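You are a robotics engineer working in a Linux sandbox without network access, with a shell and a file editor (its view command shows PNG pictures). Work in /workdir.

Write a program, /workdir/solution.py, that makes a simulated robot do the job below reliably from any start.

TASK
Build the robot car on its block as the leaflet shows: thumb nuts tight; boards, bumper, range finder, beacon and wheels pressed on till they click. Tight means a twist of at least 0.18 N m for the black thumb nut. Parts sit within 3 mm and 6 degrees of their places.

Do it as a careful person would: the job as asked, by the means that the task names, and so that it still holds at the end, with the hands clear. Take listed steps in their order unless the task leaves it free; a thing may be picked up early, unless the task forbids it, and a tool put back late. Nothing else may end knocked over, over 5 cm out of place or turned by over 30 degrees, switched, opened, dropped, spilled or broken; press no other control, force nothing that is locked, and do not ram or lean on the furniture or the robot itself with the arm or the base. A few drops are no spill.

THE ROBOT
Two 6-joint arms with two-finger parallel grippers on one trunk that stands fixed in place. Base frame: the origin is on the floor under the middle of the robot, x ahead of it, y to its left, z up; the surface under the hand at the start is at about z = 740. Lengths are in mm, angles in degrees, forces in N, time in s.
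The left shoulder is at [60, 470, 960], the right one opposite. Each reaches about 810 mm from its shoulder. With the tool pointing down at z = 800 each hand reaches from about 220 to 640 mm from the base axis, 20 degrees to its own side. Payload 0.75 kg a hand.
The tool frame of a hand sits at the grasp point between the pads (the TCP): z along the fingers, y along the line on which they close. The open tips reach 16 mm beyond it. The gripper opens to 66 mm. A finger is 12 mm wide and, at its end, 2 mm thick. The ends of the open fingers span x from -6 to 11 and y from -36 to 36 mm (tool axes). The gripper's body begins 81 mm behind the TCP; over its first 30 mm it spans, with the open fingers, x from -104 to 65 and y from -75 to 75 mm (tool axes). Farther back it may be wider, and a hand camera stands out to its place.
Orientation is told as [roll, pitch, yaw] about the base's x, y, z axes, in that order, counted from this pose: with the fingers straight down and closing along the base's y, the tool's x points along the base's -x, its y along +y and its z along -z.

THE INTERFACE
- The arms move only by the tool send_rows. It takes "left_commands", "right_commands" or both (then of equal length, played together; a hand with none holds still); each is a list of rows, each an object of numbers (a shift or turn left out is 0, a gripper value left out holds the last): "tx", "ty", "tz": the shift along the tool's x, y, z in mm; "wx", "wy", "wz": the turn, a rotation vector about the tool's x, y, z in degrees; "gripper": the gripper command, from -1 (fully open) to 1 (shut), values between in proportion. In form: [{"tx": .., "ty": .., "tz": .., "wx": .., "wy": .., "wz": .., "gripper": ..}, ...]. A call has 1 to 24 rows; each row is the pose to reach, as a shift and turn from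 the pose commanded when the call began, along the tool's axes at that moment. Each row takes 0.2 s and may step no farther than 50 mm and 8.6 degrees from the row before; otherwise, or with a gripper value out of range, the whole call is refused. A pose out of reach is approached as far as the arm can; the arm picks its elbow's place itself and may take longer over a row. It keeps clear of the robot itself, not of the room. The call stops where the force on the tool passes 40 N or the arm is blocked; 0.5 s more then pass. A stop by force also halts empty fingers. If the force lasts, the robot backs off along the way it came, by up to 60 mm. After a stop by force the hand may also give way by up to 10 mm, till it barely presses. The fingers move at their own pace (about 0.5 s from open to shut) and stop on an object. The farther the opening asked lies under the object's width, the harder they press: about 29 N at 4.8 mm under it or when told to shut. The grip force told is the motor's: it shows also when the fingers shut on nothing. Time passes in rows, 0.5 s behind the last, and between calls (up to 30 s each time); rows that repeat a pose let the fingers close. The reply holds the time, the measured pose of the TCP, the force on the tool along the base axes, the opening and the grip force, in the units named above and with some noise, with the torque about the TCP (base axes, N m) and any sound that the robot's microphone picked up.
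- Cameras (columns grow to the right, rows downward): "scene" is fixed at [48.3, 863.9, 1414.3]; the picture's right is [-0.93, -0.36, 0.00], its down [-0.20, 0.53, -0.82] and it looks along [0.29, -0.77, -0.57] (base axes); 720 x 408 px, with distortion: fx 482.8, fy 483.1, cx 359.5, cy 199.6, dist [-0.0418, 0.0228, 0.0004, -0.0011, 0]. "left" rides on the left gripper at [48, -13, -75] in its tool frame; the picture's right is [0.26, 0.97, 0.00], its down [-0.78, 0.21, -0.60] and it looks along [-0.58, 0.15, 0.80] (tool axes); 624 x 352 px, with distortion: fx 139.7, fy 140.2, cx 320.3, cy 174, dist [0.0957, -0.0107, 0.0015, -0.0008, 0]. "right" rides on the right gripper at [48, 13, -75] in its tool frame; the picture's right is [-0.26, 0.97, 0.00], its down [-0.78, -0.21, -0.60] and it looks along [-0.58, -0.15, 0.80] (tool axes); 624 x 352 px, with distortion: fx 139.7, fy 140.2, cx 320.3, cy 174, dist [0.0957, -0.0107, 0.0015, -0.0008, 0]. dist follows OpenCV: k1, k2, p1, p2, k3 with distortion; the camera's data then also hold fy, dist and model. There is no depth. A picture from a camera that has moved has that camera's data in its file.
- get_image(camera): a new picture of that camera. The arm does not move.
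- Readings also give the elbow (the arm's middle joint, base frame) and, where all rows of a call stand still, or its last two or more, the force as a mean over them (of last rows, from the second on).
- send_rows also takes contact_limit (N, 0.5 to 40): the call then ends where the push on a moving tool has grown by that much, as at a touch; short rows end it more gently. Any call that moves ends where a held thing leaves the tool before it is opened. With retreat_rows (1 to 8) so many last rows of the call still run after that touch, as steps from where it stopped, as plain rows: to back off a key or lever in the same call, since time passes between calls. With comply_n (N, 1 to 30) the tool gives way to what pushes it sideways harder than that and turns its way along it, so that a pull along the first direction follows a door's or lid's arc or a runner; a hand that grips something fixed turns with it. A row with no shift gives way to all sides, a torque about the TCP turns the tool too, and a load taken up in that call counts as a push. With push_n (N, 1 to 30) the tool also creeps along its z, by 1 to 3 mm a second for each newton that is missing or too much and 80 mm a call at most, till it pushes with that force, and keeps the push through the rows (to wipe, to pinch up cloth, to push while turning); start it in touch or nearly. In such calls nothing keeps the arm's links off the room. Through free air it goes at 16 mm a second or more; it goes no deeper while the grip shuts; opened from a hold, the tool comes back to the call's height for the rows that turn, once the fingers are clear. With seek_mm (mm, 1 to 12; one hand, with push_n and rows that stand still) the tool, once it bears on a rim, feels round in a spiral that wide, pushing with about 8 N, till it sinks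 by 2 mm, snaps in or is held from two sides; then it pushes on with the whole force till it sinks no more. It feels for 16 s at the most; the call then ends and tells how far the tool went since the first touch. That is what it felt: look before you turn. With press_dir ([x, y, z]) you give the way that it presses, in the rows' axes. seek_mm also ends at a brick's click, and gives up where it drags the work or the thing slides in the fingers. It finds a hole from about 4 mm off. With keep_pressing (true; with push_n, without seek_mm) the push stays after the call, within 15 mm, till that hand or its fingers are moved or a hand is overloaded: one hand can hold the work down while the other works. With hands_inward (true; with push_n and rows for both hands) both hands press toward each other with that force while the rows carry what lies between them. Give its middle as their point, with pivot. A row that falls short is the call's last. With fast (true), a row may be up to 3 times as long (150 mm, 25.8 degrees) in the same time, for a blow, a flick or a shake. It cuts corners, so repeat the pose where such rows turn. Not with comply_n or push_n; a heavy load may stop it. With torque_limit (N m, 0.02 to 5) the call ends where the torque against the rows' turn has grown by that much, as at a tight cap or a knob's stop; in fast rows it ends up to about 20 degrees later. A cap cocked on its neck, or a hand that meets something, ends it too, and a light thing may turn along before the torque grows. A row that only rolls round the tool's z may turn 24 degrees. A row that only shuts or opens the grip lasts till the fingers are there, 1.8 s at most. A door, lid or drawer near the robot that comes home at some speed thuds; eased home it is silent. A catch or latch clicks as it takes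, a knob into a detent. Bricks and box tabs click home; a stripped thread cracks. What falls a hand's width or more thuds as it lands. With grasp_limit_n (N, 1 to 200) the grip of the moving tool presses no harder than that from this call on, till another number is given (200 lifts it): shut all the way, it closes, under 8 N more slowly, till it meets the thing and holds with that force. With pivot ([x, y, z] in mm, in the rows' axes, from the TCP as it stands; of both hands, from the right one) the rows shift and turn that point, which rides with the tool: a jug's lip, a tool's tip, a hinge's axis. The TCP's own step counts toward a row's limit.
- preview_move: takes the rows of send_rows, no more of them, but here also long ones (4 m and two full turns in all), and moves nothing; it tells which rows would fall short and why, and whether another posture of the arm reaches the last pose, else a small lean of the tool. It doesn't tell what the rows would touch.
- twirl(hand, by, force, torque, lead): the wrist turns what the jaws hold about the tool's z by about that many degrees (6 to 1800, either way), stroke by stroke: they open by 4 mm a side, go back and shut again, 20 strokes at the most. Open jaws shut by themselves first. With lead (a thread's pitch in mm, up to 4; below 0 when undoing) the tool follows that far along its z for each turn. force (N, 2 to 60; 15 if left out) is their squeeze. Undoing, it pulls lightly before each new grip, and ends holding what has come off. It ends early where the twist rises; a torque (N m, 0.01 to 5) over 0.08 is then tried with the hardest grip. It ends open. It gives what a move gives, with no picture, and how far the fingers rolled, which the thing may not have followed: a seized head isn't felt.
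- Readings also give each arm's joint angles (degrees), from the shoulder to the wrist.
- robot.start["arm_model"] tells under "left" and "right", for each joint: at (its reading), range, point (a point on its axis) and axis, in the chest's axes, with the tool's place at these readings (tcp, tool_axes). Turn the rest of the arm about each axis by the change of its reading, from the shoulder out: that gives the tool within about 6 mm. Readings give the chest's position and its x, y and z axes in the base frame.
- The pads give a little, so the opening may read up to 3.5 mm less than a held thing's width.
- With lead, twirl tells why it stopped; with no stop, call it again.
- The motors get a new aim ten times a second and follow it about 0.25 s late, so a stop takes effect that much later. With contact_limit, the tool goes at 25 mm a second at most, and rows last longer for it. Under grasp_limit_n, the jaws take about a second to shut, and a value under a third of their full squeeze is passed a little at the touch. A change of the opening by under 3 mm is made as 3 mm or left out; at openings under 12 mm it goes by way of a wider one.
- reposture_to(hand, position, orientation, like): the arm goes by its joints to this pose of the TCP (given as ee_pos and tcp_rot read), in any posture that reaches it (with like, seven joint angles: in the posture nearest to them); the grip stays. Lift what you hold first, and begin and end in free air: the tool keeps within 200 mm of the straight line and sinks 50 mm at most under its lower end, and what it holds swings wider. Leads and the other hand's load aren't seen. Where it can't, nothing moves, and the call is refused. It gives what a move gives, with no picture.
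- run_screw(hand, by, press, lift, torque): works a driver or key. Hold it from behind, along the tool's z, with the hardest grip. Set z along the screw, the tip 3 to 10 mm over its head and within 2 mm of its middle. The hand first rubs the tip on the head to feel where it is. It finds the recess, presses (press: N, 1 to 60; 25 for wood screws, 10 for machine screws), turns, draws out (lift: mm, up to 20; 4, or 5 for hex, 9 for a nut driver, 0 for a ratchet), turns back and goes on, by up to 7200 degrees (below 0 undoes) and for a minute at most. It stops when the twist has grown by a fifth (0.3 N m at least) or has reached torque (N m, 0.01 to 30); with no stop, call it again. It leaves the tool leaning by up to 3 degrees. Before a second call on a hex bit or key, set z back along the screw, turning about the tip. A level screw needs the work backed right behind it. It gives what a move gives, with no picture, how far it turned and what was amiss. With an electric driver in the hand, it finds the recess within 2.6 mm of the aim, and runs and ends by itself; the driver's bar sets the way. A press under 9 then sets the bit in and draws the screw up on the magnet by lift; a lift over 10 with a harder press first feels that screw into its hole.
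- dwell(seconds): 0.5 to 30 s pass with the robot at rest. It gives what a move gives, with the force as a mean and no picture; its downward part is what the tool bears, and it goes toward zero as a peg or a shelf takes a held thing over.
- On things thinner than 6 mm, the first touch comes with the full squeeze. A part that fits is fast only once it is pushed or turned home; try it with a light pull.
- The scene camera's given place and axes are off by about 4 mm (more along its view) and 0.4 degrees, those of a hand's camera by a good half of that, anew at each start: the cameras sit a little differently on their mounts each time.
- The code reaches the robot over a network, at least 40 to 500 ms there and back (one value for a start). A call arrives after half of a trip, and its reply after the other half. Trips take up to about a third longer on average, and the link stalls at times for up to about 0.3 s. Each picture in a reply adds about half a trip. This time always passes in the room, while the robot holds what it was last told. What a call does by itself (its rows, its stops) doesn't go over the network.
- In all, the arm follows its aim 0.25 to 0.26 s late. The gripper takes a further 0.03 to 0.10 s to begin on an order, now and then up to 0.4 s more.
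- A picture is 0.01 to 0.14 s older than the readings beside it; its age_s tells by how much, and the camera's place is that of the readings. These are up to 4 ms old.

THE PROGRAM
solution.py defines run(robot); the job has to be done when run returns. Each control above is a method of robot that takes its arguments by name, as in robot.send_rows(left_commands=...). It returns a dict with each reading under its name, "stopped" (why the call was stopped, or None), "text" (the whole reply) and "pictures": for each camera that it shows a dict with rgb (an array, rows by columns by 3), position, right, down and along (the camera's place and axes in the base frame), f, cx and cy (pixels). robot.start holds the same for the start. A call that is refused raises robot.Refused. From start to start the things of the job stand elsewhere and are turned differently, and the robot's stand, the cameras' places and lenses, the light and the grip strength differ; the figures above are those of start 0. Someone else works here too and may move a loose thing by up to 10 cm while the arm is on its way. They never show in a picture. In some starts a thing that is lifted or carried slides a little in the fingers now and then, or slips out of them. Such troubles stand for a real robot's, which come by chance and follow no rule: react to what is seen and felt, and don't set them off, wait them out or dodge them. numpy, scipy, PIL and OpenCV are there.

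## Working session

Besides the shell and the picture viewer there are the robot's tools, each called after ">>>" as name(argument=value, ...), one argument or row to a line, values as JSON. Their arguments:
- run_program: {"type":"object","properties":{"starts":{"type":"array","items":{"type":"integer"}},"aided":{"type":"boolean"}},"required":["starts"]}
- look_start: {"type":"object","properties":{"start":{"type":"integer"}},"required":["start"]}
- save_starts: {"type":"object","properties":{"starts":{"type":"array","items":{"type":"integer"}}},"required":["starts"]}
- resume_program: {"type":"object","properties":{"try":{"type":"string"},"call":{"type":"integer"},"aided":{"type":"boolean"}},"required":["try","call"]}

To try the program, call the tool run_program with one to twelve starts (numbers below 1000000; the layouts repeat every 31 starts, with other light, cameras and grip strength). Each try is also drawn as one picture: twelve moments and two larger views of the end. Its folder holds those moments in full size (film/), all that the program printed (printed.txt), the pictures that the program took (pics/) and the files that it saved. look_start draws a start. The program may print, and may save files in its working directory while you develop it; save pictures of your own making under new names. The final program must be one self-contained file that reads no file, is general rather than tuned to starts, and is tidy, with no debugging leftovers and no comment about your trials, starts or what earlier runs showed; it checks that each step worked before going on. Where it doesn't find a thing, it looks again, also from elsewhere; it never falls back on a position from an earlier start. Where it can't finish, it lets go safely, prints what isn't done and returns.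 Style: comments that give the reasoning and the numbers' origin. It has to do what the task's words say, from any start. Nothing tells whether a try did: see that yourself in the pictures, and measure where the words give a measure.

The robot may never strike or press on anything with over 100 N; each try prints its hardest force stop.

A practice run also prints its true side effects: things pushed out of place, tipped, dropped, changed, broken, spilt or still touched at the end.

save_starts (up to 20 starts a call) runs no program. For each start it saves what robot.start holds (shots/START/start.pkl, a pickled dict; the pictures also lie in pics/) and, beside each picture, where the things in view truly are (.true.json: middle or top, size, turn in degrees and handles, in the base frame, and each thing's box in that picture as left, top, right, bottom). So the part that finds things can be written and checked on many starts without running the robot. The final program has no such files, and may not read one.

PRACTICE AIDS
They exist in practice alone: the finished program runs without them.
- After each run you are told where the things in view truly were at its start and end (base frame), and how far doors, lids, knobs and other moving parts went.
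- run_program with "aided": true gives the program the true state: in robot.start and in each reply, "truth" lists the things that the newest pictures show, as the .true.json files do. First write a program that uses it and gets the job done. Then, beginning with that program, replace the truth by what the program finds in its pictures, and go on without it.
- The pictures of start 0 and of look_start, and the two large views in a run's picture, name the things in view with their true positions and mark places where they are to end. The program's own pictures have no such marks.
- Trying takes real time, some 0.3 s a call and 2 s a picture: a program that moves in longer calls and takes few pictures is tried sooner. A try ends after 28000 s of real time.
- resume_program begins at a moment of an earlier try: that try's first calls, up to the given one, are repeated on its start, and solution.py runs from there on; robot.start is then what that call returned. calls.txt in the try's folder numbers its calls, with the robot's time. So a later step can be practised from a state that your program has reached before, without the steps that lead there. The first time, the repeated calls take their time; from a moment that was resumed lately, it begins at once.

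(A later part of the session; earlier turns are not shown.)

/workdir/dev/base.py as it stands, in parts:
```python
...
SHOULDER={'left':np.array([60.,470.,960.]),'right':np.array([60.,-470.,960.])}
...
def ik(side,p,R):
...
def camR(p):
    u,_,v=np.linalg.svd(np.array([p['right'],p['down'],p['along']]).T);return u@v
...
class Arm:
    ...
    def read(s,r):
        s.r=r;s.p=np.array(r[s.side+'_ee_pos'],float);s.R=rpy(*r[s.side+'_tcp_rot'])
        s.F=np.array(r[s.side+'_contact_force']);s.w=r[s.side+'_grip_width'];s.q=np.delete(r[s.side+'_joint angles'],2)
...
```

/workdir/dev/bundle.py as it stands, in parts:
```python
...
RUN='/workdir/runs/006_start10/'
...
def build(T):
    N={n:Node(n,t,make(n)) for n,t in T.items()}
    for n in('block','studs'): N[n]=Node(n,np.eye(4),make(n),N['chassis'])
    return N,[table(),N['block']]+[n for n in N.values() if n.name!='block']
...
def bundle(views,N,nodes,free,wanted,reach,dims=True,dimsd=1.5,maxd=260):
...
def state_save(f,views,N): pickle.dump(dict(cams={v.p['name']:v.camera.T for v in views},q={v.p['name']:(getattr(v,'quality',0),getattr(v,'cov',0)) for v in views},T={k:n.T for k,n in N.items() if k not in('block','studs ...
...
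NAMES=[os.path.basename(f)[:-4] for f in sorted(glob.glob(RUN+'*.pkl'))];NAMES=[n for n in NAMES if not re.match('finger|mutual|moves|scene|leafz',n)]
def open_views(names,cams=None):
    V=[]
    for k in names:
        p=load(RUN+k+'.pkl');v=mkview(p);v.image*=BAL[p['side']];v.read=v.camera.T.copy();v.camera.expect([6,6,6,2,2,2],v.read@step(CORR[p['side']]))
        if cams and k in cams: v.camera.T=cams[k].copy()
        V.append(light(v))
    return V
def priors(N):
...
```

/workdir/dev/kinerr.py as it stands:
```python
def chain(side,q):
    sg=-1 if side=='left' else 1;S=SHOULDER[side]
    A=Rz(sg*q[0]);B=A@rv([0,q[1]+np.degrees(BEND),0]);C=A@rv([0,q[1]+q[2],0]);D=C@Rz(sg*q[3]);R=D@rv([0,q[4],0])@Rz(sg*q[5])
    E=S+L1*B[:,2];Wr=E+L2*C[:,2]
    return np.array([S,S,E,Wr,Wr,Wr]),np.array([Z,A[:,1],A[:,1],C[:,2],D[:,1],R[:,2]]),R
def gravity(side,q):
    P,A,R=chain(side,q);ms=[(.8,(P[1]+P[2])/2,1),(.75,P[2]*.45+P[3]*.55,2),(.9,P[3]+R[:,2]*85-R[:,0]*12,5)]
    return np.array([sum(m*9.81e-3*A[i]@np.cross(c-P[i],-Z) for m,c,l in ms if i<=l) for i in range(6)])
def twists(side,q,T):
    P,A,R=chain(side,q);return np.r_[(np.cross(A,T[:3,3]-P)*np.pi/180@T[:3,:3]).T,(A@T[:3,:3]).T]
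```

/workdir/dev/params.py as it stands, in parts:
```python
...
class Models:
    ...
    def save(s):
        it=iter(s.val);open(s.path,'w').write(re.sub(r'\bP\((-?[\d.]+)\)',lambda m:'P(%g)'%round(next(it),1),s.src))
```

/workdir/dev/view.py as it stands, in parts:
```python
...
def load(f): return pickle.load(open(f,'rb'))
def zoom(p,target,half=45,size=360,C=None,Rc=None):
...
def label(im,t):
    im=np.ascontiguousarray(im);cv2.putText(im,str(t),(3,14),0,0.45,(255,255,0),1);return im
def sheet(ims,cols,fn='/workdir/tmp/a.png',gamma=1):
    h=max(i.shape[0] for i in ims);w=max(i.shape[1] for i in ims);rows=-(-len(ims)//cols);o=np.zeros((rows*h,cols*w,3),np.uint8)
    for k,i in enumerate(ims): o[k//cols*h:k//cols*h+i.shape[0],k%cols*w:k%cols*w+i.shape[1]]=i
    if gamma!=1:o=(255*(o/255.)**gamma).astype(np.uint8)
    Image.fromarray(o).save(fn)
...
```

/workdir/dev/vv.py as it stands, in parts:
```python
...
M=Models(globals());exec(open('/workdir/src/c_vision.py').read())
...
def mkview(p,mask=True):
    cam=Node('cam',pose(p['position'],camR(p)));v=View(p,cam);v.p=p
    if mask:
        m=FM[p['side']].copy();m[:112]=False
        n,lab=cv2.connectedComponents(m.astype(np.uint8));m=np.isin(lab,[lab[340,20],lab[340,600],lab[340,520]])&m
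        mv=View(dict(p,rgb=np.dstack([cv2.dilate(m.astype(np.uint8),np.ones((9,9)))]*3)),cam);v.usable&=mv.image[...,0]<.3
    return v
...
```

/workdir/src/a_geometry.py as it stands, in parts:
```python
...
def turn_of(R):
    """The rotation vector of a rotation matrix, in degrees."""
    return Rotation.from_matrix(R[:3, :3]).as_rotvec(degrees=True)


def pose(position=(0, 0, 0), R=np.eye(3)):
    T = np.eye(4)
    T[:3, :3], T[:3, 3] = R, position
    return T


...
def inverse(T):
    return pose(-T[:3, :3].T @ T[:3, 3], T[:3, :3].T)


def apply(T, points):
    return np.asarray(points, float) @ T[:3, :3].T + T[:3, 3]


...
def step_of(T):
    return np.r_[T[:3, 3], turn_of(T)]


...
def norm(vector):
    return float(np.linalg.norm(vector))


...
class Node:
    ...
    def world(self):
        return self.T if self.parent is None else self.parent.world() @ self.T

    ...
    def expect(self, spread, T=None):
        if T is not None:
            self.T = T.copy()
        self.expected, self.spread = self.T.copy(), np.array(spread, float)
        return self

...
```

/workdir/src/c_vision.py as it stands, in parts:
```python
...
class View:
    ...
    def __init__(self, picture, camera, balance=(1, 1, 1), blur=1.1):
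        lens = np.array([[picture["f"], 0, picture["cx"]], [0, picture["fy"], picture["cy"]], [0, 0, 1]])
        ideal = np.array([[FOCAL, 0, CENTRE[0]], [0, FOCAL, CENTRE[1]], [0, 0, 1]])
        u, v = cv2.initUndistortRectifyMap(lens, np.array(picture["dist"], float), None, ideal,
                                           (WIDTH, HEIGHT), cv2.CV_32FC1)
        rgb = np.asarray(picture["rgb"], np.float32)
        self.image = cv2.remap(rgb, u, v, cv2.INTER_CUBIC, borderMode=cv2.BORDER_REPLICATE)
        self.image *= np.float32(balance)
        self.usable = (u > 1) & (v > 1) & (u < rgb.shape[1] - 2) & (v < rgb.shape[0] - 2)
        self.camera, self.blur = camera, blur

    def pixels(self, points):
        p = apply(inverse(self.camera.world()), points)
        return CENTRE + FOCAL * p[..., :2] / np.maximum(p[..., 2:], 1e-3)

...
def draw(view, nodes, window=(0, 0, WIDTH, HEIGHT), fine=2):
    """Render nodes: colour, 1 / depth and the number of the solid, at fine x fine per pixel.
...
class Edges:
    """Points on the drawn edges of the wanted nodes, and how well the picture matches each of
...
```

View /workdir/tmp/a.png

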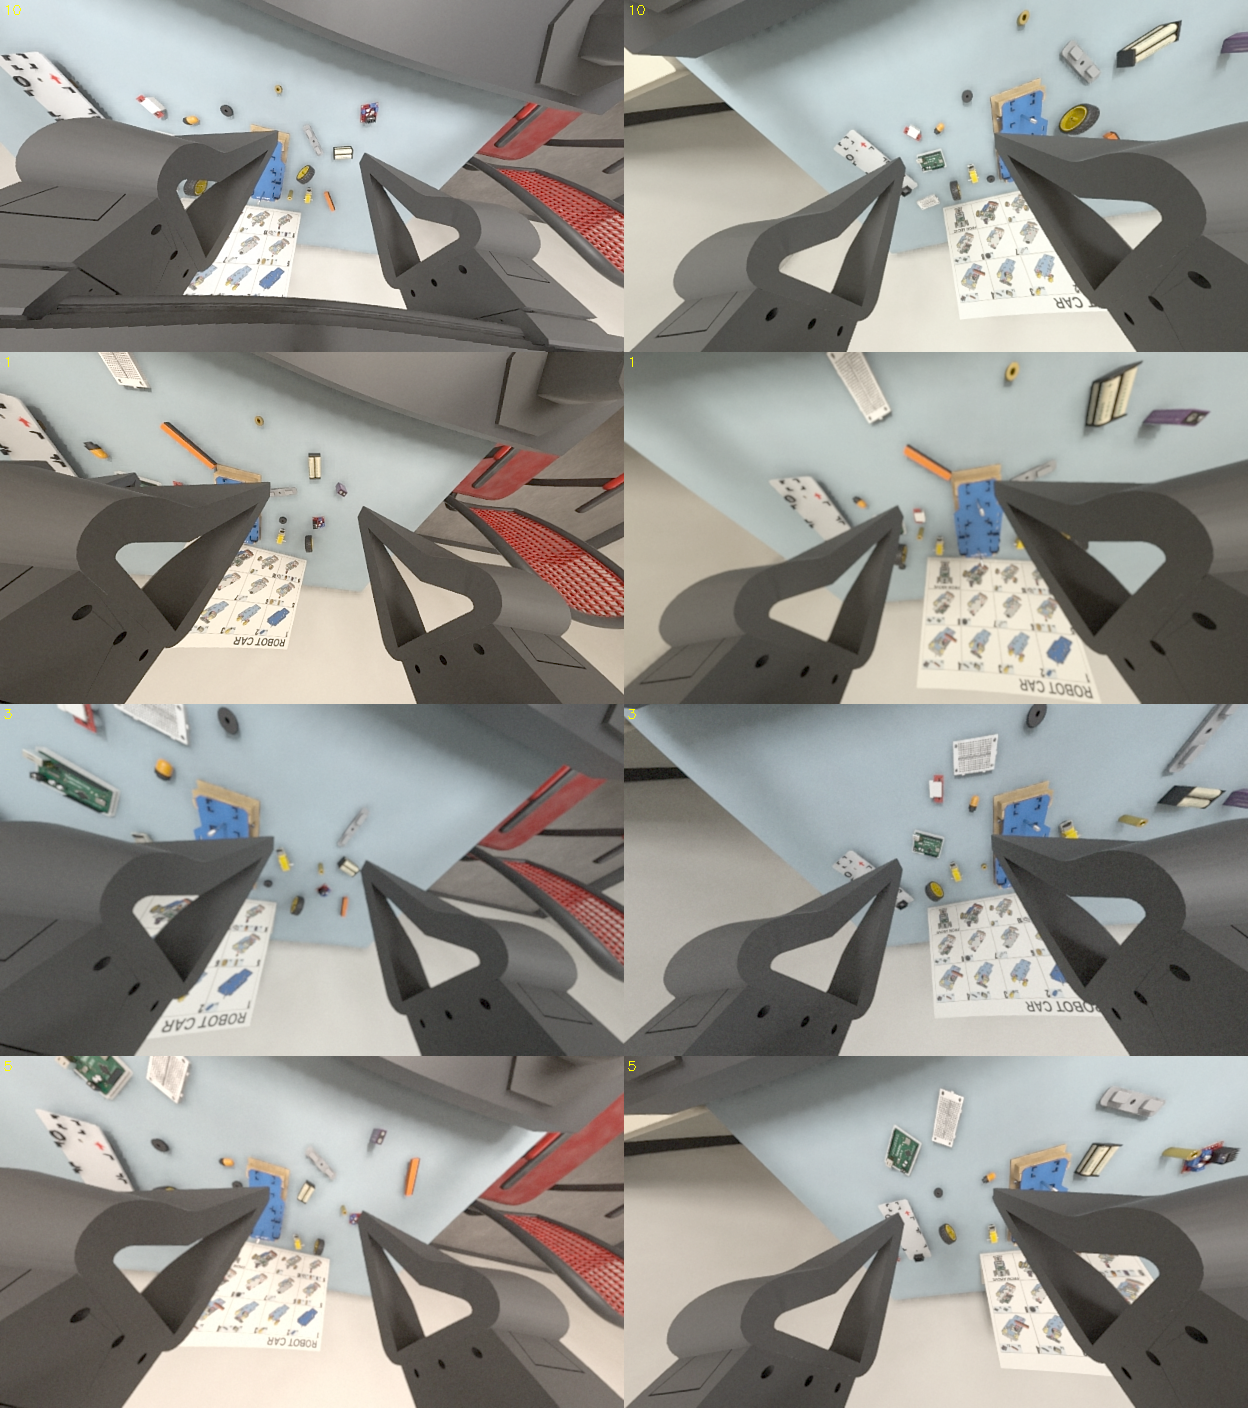

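```bash
cd /workdir && cat > tmp/t4.py <<'E'
exec(open('dev/bundle.py').read())
ims=[]
for k in('finger_right_-1','finger_right_0','finger_right_1','finger_left_0'):
    p=load(RUN+k+'.pkl');v=mkview(p,False);print(k,p['tcp'][3]);im=cv2.resize(v.image[90:368,120:520],None,fx=2.2,fy=2.2,interpolation=cv2.INTER_CUBIC).clip(0,255).astype(np.uint8);ims.append(label(im,k))
sheet(ims,2,gamma=.5)
ims=[]
for k in('mutual_-1_0','mutual_-1_45','mutual_-1_90','mutual_-1_135','mutual_1_0','mutual_1_90'):
    p=load(RUN+k+'.pkl');o=p['other'];ims.append(label(zoom(p,o[0]+[0,0,45],95,560),k))
sheet(ims,3,'tmp/b.png',gamma=.5)
E
python tmp/t4.py
```

```text
finger_right_-1 65.9
finger_right_0 33.0
finger_right_1 0.0
finger_left_0 33.0
```

View /workdir/tmp/a.png

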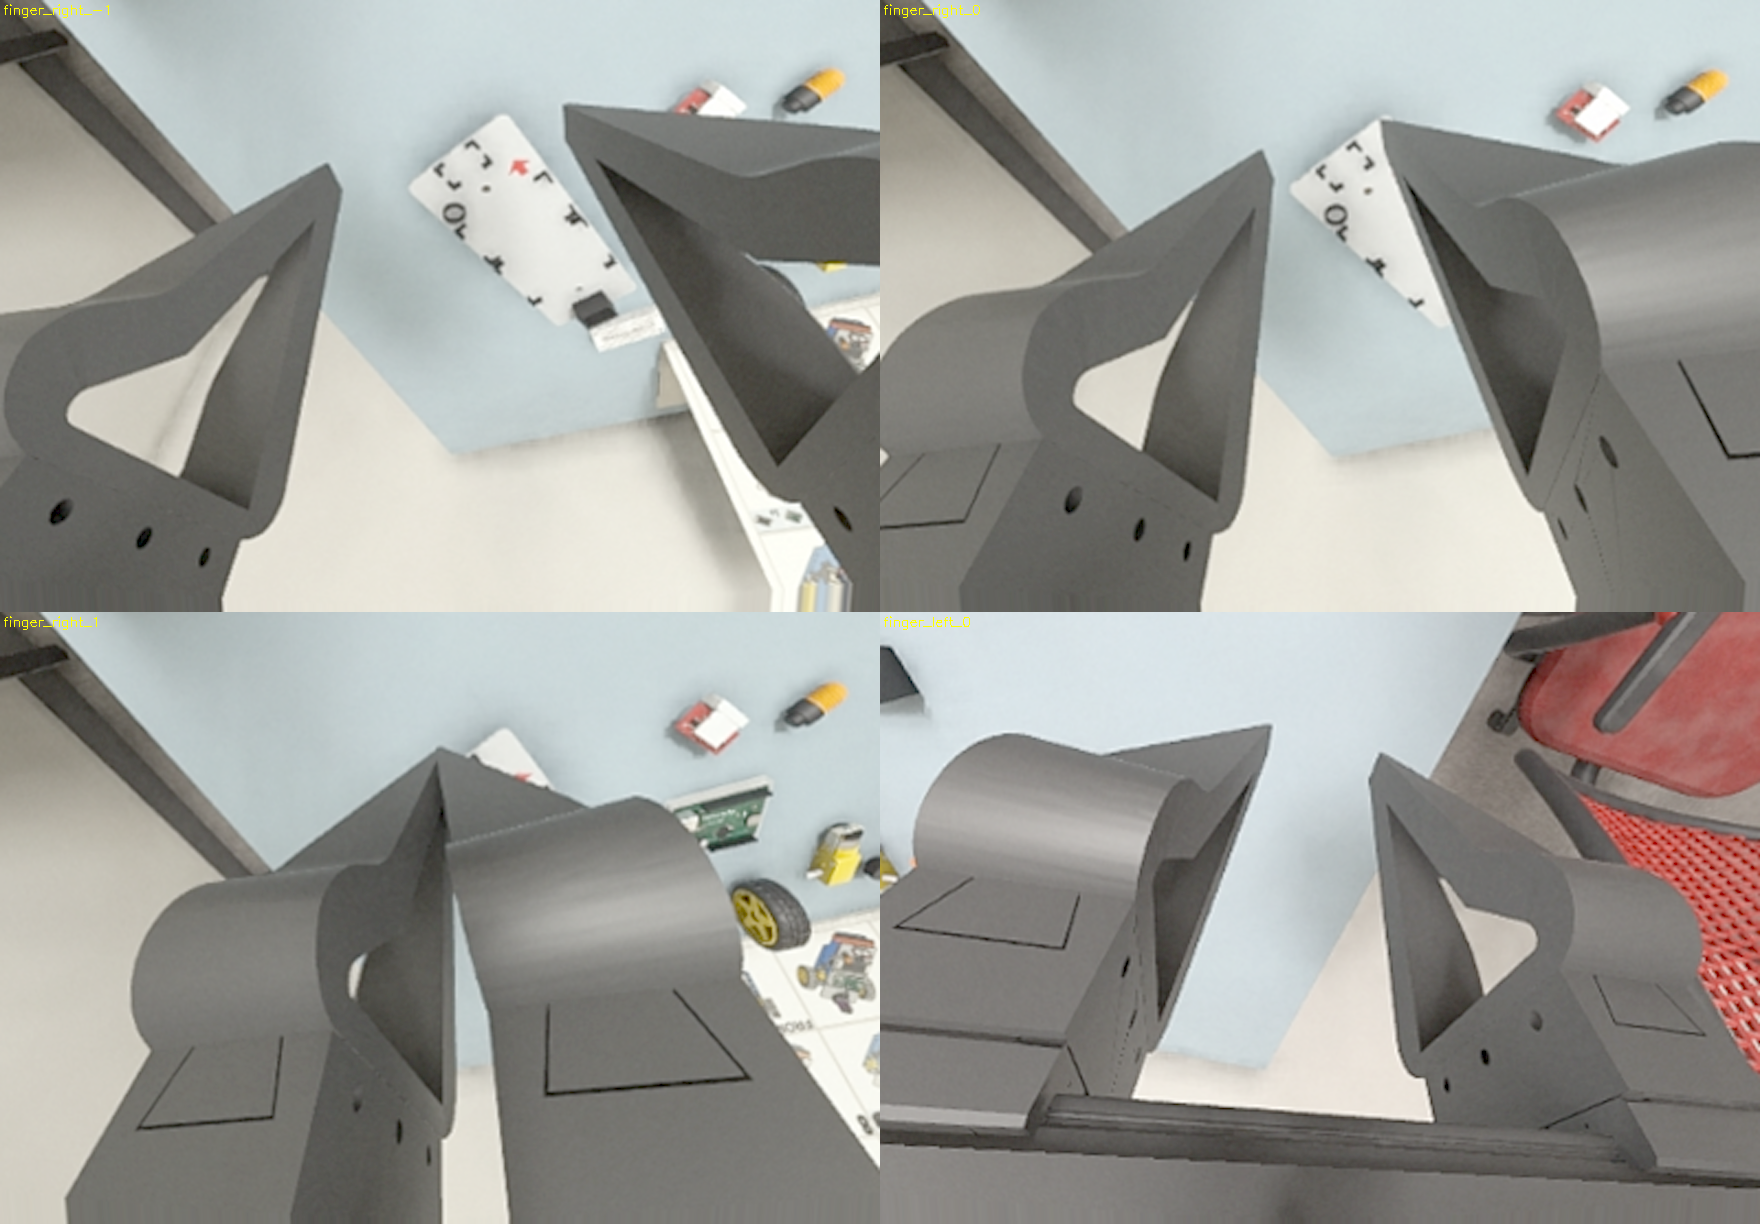

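View /workdir/tmp/b.png

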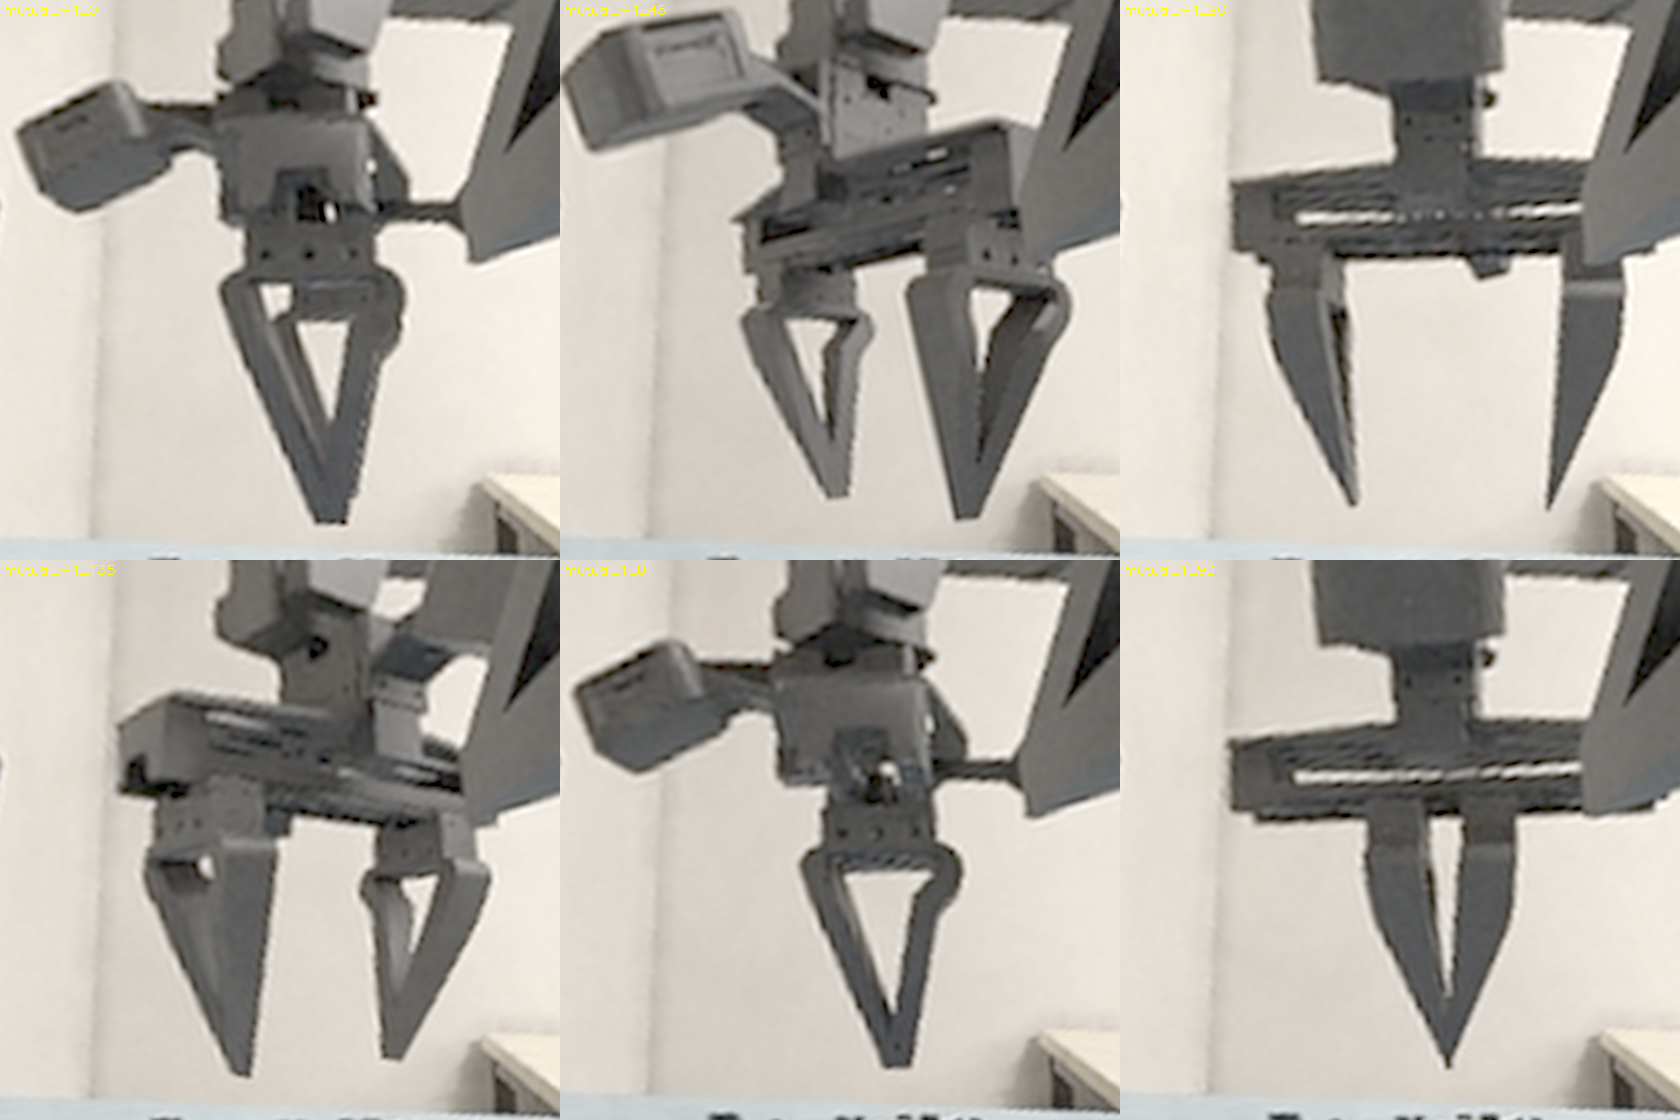

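```bash
cd /workdir && cat > tmp/t2.py <<'E'
exec(open('dev/bundle.py').read())
S=load('tmp/b3.pkl');M.val[:]=np.load('tmp/pv3.npy');N,nodes=build(S['T']);pred=load('tmp/pred.pkl')
W=[n for n in nodes if n.name not in('table','leaflet')]
V=open_views(NAMES,pred);t=time.time()
for v in V: v.camera.expect([2,2,2,.5,.5,.5]);fit([v],nodes,[v.camera],W,(5,))
for side in('left','right'):
  for b in(.6,.8,1.0,1.2,1.5):
    sc=[];co=[]
    for v in [v for v in V if v.p['side']==side][::8]:
        v.blur=b;e=Edges(v,nodes,W,2)
        if e.count: sc.append(e.score.max(1));co.append(e.correlation.max(1))
    print(side,b,np.concatenate(sc).mean().round(3),np.median(np.concatenate(co)).round(3))
for v in V: v.blur=1.
for r,d in((5,1),(4,1),(3,1),(3,1)):
    free=priors(N);N['chassis'].spread[:3]=.02,.02,5;M.val0=M.val.copy()
    sd=bundle(V,N,nodes,free,W,r,d);print(N['chassis'].T[:3,3],turn_of(N['chassis'].T),time.time()-t)
state_save('tmp/b4.pkl',V,N);np.save('tmp/pv4.npy',M.val);np.save('tmp/sd.npy',sd)
KSD=2;bundle(V,N,nodes,free,W,3,1)
E
python tmp/t2.py; python tmp/t3.py tmp/b4.pkl
```

```text
left 0.6 0.542 0.961
left 0.8 0.544 0.963
left 1.0 0.54 0.962
left 1.2 0.531 0.959
left 1.5 0.51 0.953
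right 0.6 0.502 0.955
right 0.8 0.505 0.957
right 1.0 0.5 0.956
right 1.2 0.49 0.953
right 1.5 0.468 0.948
rms 0.284 weight 39638.0 of 183560 dims step 1.94 K [ 0. -0. -0.  0. -0. -0.]
[512.48 -50.22 783.77] [ 0.01 -0.02 -0.03] 26.670034408569336
rms 0.251 weight 34531.0 of 182092 dims step 2.02 K [ 0. -0. -0.  0. -0. -0.]
[512.48 -50.21 783.82] [ 0.   -0.02 -0.03] 40.29120373725891
rms 0.248 weight 34658.0 of 182064 dims step 1.31 K [ 0. -0. -0.  0. -0. -0.]
[512.48 -50.2  783.82] [-0.   -0.02 -0.03] 52.4298529624939
rms 0.245 weight 34614.0 of 180808 dims step 1.03 K [ 0. -0. -0.  0. -0. -0.]
[512.48 -50.2  783.82] [-0.   -0.02 -0.03] 64.56116843223572
rms 0.243 weight 34785.0 of 180599 dims step 0.78 K [ 0.04 -0.25 -0.24  0.01 -0.38 -0.29]
left mount 52 mad [5.03 3.1  2.05 1.35 1.72 1.04]
     [[4.78, 3.72, -7.68, 0.99, 0.97, -2.31]]
left off 52 mad [1.23 0.95 0.84 0.27 0.19 0.16]
     [[-0.51, 3.28, -8.65, -0.17, 0.11, 0.12], [1.24, 0.15, 0.05, -2.71, 0.69, 0.39]]
left grav 52 mad [0.95 0.98 0.55 0.23 0.14 0.13]
     [[-0.36, 3.55, -9.21, -0.25, 0.08, 0.1], [1.24, 0.38, 0.98, -2.72, 0.83, 0.39], [0.0, 0.01, -0.38, -0.13, 0.89, -1.25]]
left grav+play 52 mad [1.07 0.99 0.6  0.23 0.14 0.11]
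     [[-0.38, 3.59, -9.07, -0.3, 0.07, 0.09], [1.24, 0.35, 0.89, -2.72, 0.81, 0.39], [0.0, 0.01, -0.39, 0.46, 0.78, -0.06], [0.0, 0.04, 0.1, -0.0, 0.11, -0.1]]
right mount 87 mad [3.15 2.77 0.85 1.4  1.71 0.8 ]
     [[-0.01, 0.27, 0.05, 0.42, -2.19, 3.9]]
right off 87 mad [0.56 0.47 0.55 0.11 0.11 0.11]
     [[-1.72, -1.34, 0.87, -0.0, -0.1, 0.03], [-0.91, -0.24, 0.19, 2.59, 0.0, 2.05]]
right grav 87 mad [0.54 0.39 0.55 0.1  0.09 0.09]
     [[-1.71, -1.07, 0.53, 0.02, -0.1, 0.02], [-0.91, -0.2, -0.03, 2.58, -0.09, 2.05], [0.0, -0.0, 0.09, 0.21, -0.29, -0.2]]
right grav+play 87 mad [0.54 0.39 0.54 0.1  0.1  0.09]
     [[-1.71, -1.07, 0.54, 0.02, -0.1, 0.02], [-0.91, -0.18, -0.03, 2.58, -0.09, 2.05], [0.0, -0.0, 0.09, 0.04, -0.29, -0.22], [0.0, -0.02, -0.0, 0.01, 0.0, -0.0]]
```

```bash
cd /workdir && sed -i 's/lens = np.array(\[\[picture\["f"\], 0, picture\["cx"\]\], \[0, picture\["fy"\], picture\["cy"\]\], \[0, 0, 1\]\])/lens = np.array([[picture["f"], 0, picture["cx"] - 0.3], [0, picture["fy"], picture["cy"] - 0.3], [0, 0, 1]])/' src/c_vision.py && cat > tmp/t3.py <<'E'
exec(open('dev/bundle.py').read());exec(open('dev/kinerr.py').read())
S=load(sys.argv[1]);D={'left':[],'right':[]}
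for k in NAMES:
    p=load(RUN+k+'.pkl');(w,n),cov=S['q'][k];Tr=pose(p['position'],camR(p));q=ik(p['side'],*p['tcp'][:2])[0]
    D[p['side']].append((k,q,Tr,step_of(inverse(Tr)@S['cams'][k]),cov,w>.2*n and w>60,ik(p['side'],p['cp'],p['cR'])[0]-q))
for side,d in D.items():
  for model in('off','base','base+tilt','base+link','base+grav','base+lag','base+scale'):
    def A(q,Tr,lag):
        J=twists(side,q,Tr);g=gravity(side,q);c=[np.eye(6),J];sd=[3,3,5]+[.3]*3+[3]*6;R=Tr[:3,:3]
        if 'base' in model: c+=[np.r_[R.T,np.zeros((3,3))]];sd+=[4]*3
        if 'tilt' in model: c+=[np.r_[(np.cross(np.eye(3),Tr[:3,3]-SHOULDER[side])*np.pi/180@R).T,R.T]];sd+=[1,1,.01]
        if 'link' in model:
            P=chain(side,q)[0];c+=[np.r_[(np.array([P[2]-P[1],P[3]-P[2],P[3]*0])/300@R).T,np.zeros((3,3))]];sd+=[3]*3
        if 'grav' in model: c+=[J*g];sd+=[1,1,1,3,3,3]
        if 'lag' in model: c+=[J*lag];sd+=[1]*6
        if 'scale' in model: c+=[J*(q-[45,20,70,0,80,45])/100];sd+=[2]*6
        return np.hstack(c),np.array(sd,float)
    wt=np.array([x[5] for x in d],float)
    for it in range(6):
        H=0;g=0
        for (k,q,Tr,e,cov,ok,lag),w in zip(d,wt):
            a,sd=A(q,Tr,lag);Wm=np.linalg.inv(cov+np.diag([.4]*3+[.1]*3)**2)*w;H=H+a.T@Wm@a;g=g+a.T@Wm@e
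        x=np.linalg.solve(H+np.diag(sd**-2),g);res=np.array([e-A(q,Tr,lag)[0]@x for k,q,Tr,e,cov,ok,lag in d])
        wt=np.array([x[5] for x in d])/(1+(np.linalg.norm(res[:,:3],axis=1)/3)**2)
    ok=np.array([x[5] for x in d]);print(side,model,'mad',1.48*np.median(np.abs(res[ok]),0));print('    ',x[:6],x[6:12],x[12:15],x[15:])
E
python tmp/t3.py tmp/b4.pkl
```

```text
left off mad [1.21 0.96 0.9  0.34 0.2  0.2 ]
     [-0.53  3.21 -8.5  -0.14  0.14  0.12] [ 1.23  0.06  0.19 -2.69  0.54  0.37] [] []
left base mad [0.76 0.72 0.89 0.16 0.13 0.09]
     [-0.46  3.05 -8.85 -0.23  0.12  0.09] [ 0.96 -0.15  0.7  -2.7   0.49  0.16] [3.97 0.39 0.56] []
left base+tilt mad [0.75 0.72 0.85 0.17 0.13 0.09]
     [-0.46  3.07 -8.87 -0.23  0.12  0.09] [ 0.96 -0.18  0.7  -2.71  0.49  0.17] [3.97 0.36 0.52] [0.03 0.01 0.  ]
left base+link mad [0.51 0.72 0.53 0.12 0.12 0.07]
     [-0.34  2.38 -7.94 -0.26  0.11  0.08] [ 0.89  0.57  0.35 -2.67  0.2   0.09] [3.95 1.11 9.52] [-3.71  2.45  0.  ]
left base+grav mad [0.46 0.55 0.4  0.15 0.12 0.09]
     [-0.38  1.94 -7.33 -0.32  0.1   0.06] [ 0.89  1.82 -0.41 -2.67  0.26  0.07] [2.87 2.09 7.23] [ 0.   -0.13  0.15  0.16  0.34 -2.19]
left base+lag mad [0.71 0.79 0.81 0.17 0.14 0.09]
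     [-0.44  2.78 -8.58 -0.25  0.12  0.09] [ 0.96 -0.17  0.75 -2.7   0.46  0.17] [4.02 0.33 0.77] [ 0.06 -0.02 -0.04 -0.   -0.07 -0.05]
left base+scale mad [0.49 0.51 0.42 0.16 0.11 0.08]
     [-0.46  3.74 -9.74 -0.22  0.11  0.08] [ 0.94  0.58  0.06 -2.68  0.89  0.13] [3.12 1.26 1.61] [ 0.12 -0.61  0.2  -0.03  1.14  0.01]
right off mad [0.56 0.45 0.53 0.12 0.12 0.11]
     [-1.75 -1.26  0.8  -0.   -0.07 -0.01] [-0.91 -0.22  0.17  2.59  0.02  2.1 ] [] []
right base mad [0.38 0.3  0.24 0.11 0.09 0.07]
     [-1.63 -1.51  1.18  0.   -0.09 -0.02] [-0.76 -0.08 -0.02  2.57 -0.    2.24] [-0.3  -1.8   0.77] []
right base+tilt mad [0.39 0.33 0.2  0.1  0.08 0.05]
     [-1.62 -1.48  1.15 -0.01 -0.09 -0.02] [-0.76 -0.29  0.03  2.57 -0.    2.23] [-0.1  -1.69  0.67] [-0.07  0.17 -0.  ]
right base+link mad [0.37 0.27 0.24 0.11 0.09 0.07]
     [-1.62 -1.43  1.08  0.01 -0.09 -0.02] [-0.75 -0.13  0.01  2.57  0.01  2.24] [-0.19 -1.78 -0.05] [ 0.31 -0.3   0.  ]
right base+grav mad [0.36 0.3  0.22 0.09 0.08 0.06]
     [-1.64 -1.2   0.73  0.04 -0.1  -0.03] [-0.75 -0.25  0.13  2.57  0.03  2.25] [-0.17 -1.79 -0.02] [ 0.    0.02 -0.04 -0.11 -0.2   0.25]
right base+lag mad [0.38 0.27 0.19 0.1  0.09 0.07]
     [-1.63 -1.5   1.16  0.   -0.09 -0.02] [-0.76 -0.06 -0.03  2.57 -0.01  2.24] [-0.32 -1.8   0.81] [-0.    0.01  0.01 -0.   -0.   -0.  ]
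right base+scale mad [0.36 0.29 0.24 0.1  0.09 0.06]
     [-1.62 -1.49  1.17  0.01 -0.09 -0.02] [-0.76 -0.16 -0.09  2.57  0.09  2.25] [-0.37 -1.92  0.28] [-0.06  0.31  0.16  0.01  0.08  0.01]
```

```bash
cd /workdir && cat > tmp/t5.py <<'E'
exec(open('dev/bundle.py').read())
M.val[:]=np.load('tmp/pv4.npy');old=re.findall(r'P\((-?[\d.]+)\)',M.src);sd=np.load('tmp/sd.npy')
for fn in dict.fromkeys(M.fn):
    print(fn,' '.join(f'{o}>{v:.1f}'+('?' if s>.25 else '') for o,v,s,f in zip(old,M.val,sd,M.fn) if f==fn))
E
python tmp/t5.py; cp src/b_models.py tmp/b_models_guess.py
```

```text
chassis_model -115>-113.4 115>112.7 42>40.0 56>54.9 42>40.9 -3>-2.1 -47>-45.4 96>92.0? 100>102.9? 8>5.9 -57>-57.3 -111>-110.4 -94>-94.4 21>20.9 5>5.5 6>5.1 -63>-63.9 -19>-19.0 22.5>22.4 7>7.5 6>5.6 -12>-12.1 20>21.0 30>29.9 7>8.6 6>8.9 26>23.7 92>90.7 35>31.9 55>51.9 9>7.8 46>43.5 54>51.5 78>70.5 90>88.5 -32>-29.0? 21>20.0 48>45.5
stud_model -72>-75.6 78>74.6 3>3.2 46>44.0? 62>55.9? 46>44.3? 62>57.0
block_model -38>-43.7 -30>-36.6 62>51.9 46>44.6 -130>-127.9 130>126.0? -119>-117.1 -90>-87.4? 90>89.0? 119>116.0?
deck_model 4>4.8 6>6.1 -110>-111.3 -91>-93.2 15>15.0 4>5.6 9>9.9 -55>-58.3 -10>-12.4 38.5>38.9 8>8.5 9>9.8 0>-3.6 62>58.9 40>39.8 8>8.5 9>10.3 95>92.1 113>111.2 14>14.1 22>23.0 -72>-74.3 -31>-30.1 9>9.8 6.5>6.6 9.5>8.9 28>28.4 -73>-73.7 7.5>9.2 3>3.1 -82>-82.4 -66>-66.7 3.5>3.4 -72>-74.5 78>75.6
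motor_model 9.4>9.1 -4>-4.8? -15>-15.5 -25>-25.6 8>8.5 9.3>9.2 8>7.7 14>14.2 10>9.4 32.5>32.3? 22.4>21.3 11>10.1 -30>-30.7 -32.5>-32.1 21.5>20.8 11.2>11.0 2.7>2.6 -12.5>-4.3? 23>21.4
clamp_model 11>11.3 6>1.3 10>10.0 10>11.2 33>31.9? 5.5>6.2 17>16.0 41>39.9 8>6.3 3.5>3.5
cells_model 15.5>15.1 29>28.9 25.5>24.4 7.7>8.0 7>7.4 30>29.4 7.5>11.2 22.5>22.3 27>28.1 12>12.0 18>19.6
driver_model 4>5.8? 14>15.8? 11.5>11.4 13>16.1? 3>2.0? 13>12.2? 13.5>13.0? 20.5>20.0 2>0.1? -21.5>-20.8 -6>-5.1 29>29.1? 13.5>14.2? 20.5>20.9 -14>-14.3? 1>1.1? 3>3.3? -7>-5.9? 10>8.8 7>6.5?
bumper_model -6>-4.8? 6>7.0? 50>49.9 49>48.5 20>20.3? 7>8.7? 20>19.9 -9>-8.9? 8>7.6 18>18.7 -7>-4.4? 8>10.3?
spacer_model 7.5>7.8 3.5>3.3
nut_model 4>5.7 15>14.9 12.3>12.8 7>8.1? 3>3.2
controller_model 30>30.6 39>39.0 8>8.6 9.5>5.6? 18>17.5 14>11.4? 7>7.6? 7>8.9? -26.5>-27.0? 26.5>27.8? -35>-36.6? 35>36.3? -25.5>-25.9 -23>-22.8 -14>-15.7 33>32.2 23>25.3 25.5>26.0 -5>-5.9 33>32.0 -17.5>-18.7 -5.5>-11.1 -39>-40.1 -23>-24.1 20>20.4 14>10.2 26>20.7 -35>-36.0 -27>-27.0 18>19.2 2>0.2? 13>9.7? 22>23.6? 33>35.9 12>11.0? 17>14.4 -10>-10.9 17>12.9 -17>-18.5 0>-3.8? 4>-0.3? -22>-25.3? -12>-14.1?
breadboard_model 21.5>22.0 37.5>38.0 9.5>10.1 29>29.2 2>2.0? 18>19.3 16>15.9 33>33.3 21>20.3? 6>7.1?
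battery_model 8.5>8.5 13>13.0 43.5>46.2
finder_model 14>13.9 6>6.5 9.3>9.9? 3>3.6? 22.5>22.4 12>12.0 -9.5>-26.1? 13>10.7 18>21.1 -8>-9.1? 9.3>9.6? 6>9.0? 25>24.0 8>8.8 28>27.6
beacon_model 5>4.6 14>13.4 8.8>8.3 32>31.5 6>5.9 9>8.9 25>20.9?
wheel_model 13>12.6 8>10.1 32.5>32.5 29.5>29.7 24.5>25.7
```

```bash
cd /workdir && cat >> dev/bundle.py <<'E'
def compare(V,N,nodes,part,names,size=330,fn='/workdir/tmp/a.png',centre=None,half=None,extra=None):
    "picture above, drawing below, both zoomed toward the part"
    top=[];bot=[]
    for k in names:
        v=[v for v in V if v.p['name']==k][0];n=N[part];C=np.vstack([s.corners for s in n.solids]);c=apply(n.world(),(C.min(0)+C.max(0))/2 if centre is None else centre);h=half or norm(C.max(0)-C.min(0))*.55
        T=v.camera.world();z=c-T[:3,3];d=norm(z);z/=d;x=np.cross(z,Z) if abs(z[2])<.97 else np.cross(z,n.world()[:3,0]);x/=norm(x);y=np.cross(z,x)
        a=(np.arange(size)-size/2+.5)/size*2*h;A,B=np.meshgrid(a,a);uv=v.pixels(c+A[...,None]*x+B[...,None]*y).astype(np.float32)
        top.append(label(cv2.remap(v.image,uv,None,cv2.INTER_CUBIC).clip(0,255).astype(np.uint8),k))
        l,t=np.maximum(uv.reshape(-1,2).min(0).astype(int)-2,0);r,b=np.minimum(uv.reshape(-1,2).max(0).astype(int)+3,(WIDTH,HEIGHT));col=draw(v,nodes,(l,t,r,b),4)[0]
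        col=cv2.remap(col,(uv-np.float32([l,t])+.5)*4-.5,None,cv2.INTER_LINEAR);bot.append(col.clip(0,255).astype(np.uint8))
        g=cv2.Canny(bot[-1],15,30)>0;top[-1][g&(np.indices(g.shape).sum(0)%4<2)]=(255,0,255)
    return top+bot
def reopen(f,pv=None,names=None):
    S=load(f)
    if pv: M.val[:]=np.load(pv)
    N,nodes=build(S['T']);return open_views(names or NAMES,S['cams']),N,nodes
E
cat > tmp/t5.py <<'E'
exec(open('dev/bundle.py').read())
V,N,nodes=reopen('tmp/b4.pkl','tmp/pv4.npy',[n for n in NAMES if re.match('drivemotor1|motorcl|cellp|driverb',n)])
f=lambda part,pre:compare(V,N,nodes,part,[f'{pre}_{k}' for k in range(6)],300)
sheet(f('motorR','drivemotor1')+f('clamp','motorclamp2'),6,gamma=.8)
sheet(f('cells','cellpack3')+f('driver','driverboard10'),6,'tmp/b.png',gamma=.7)
E
python tmp/t5.py
```

```text
(no output)
```

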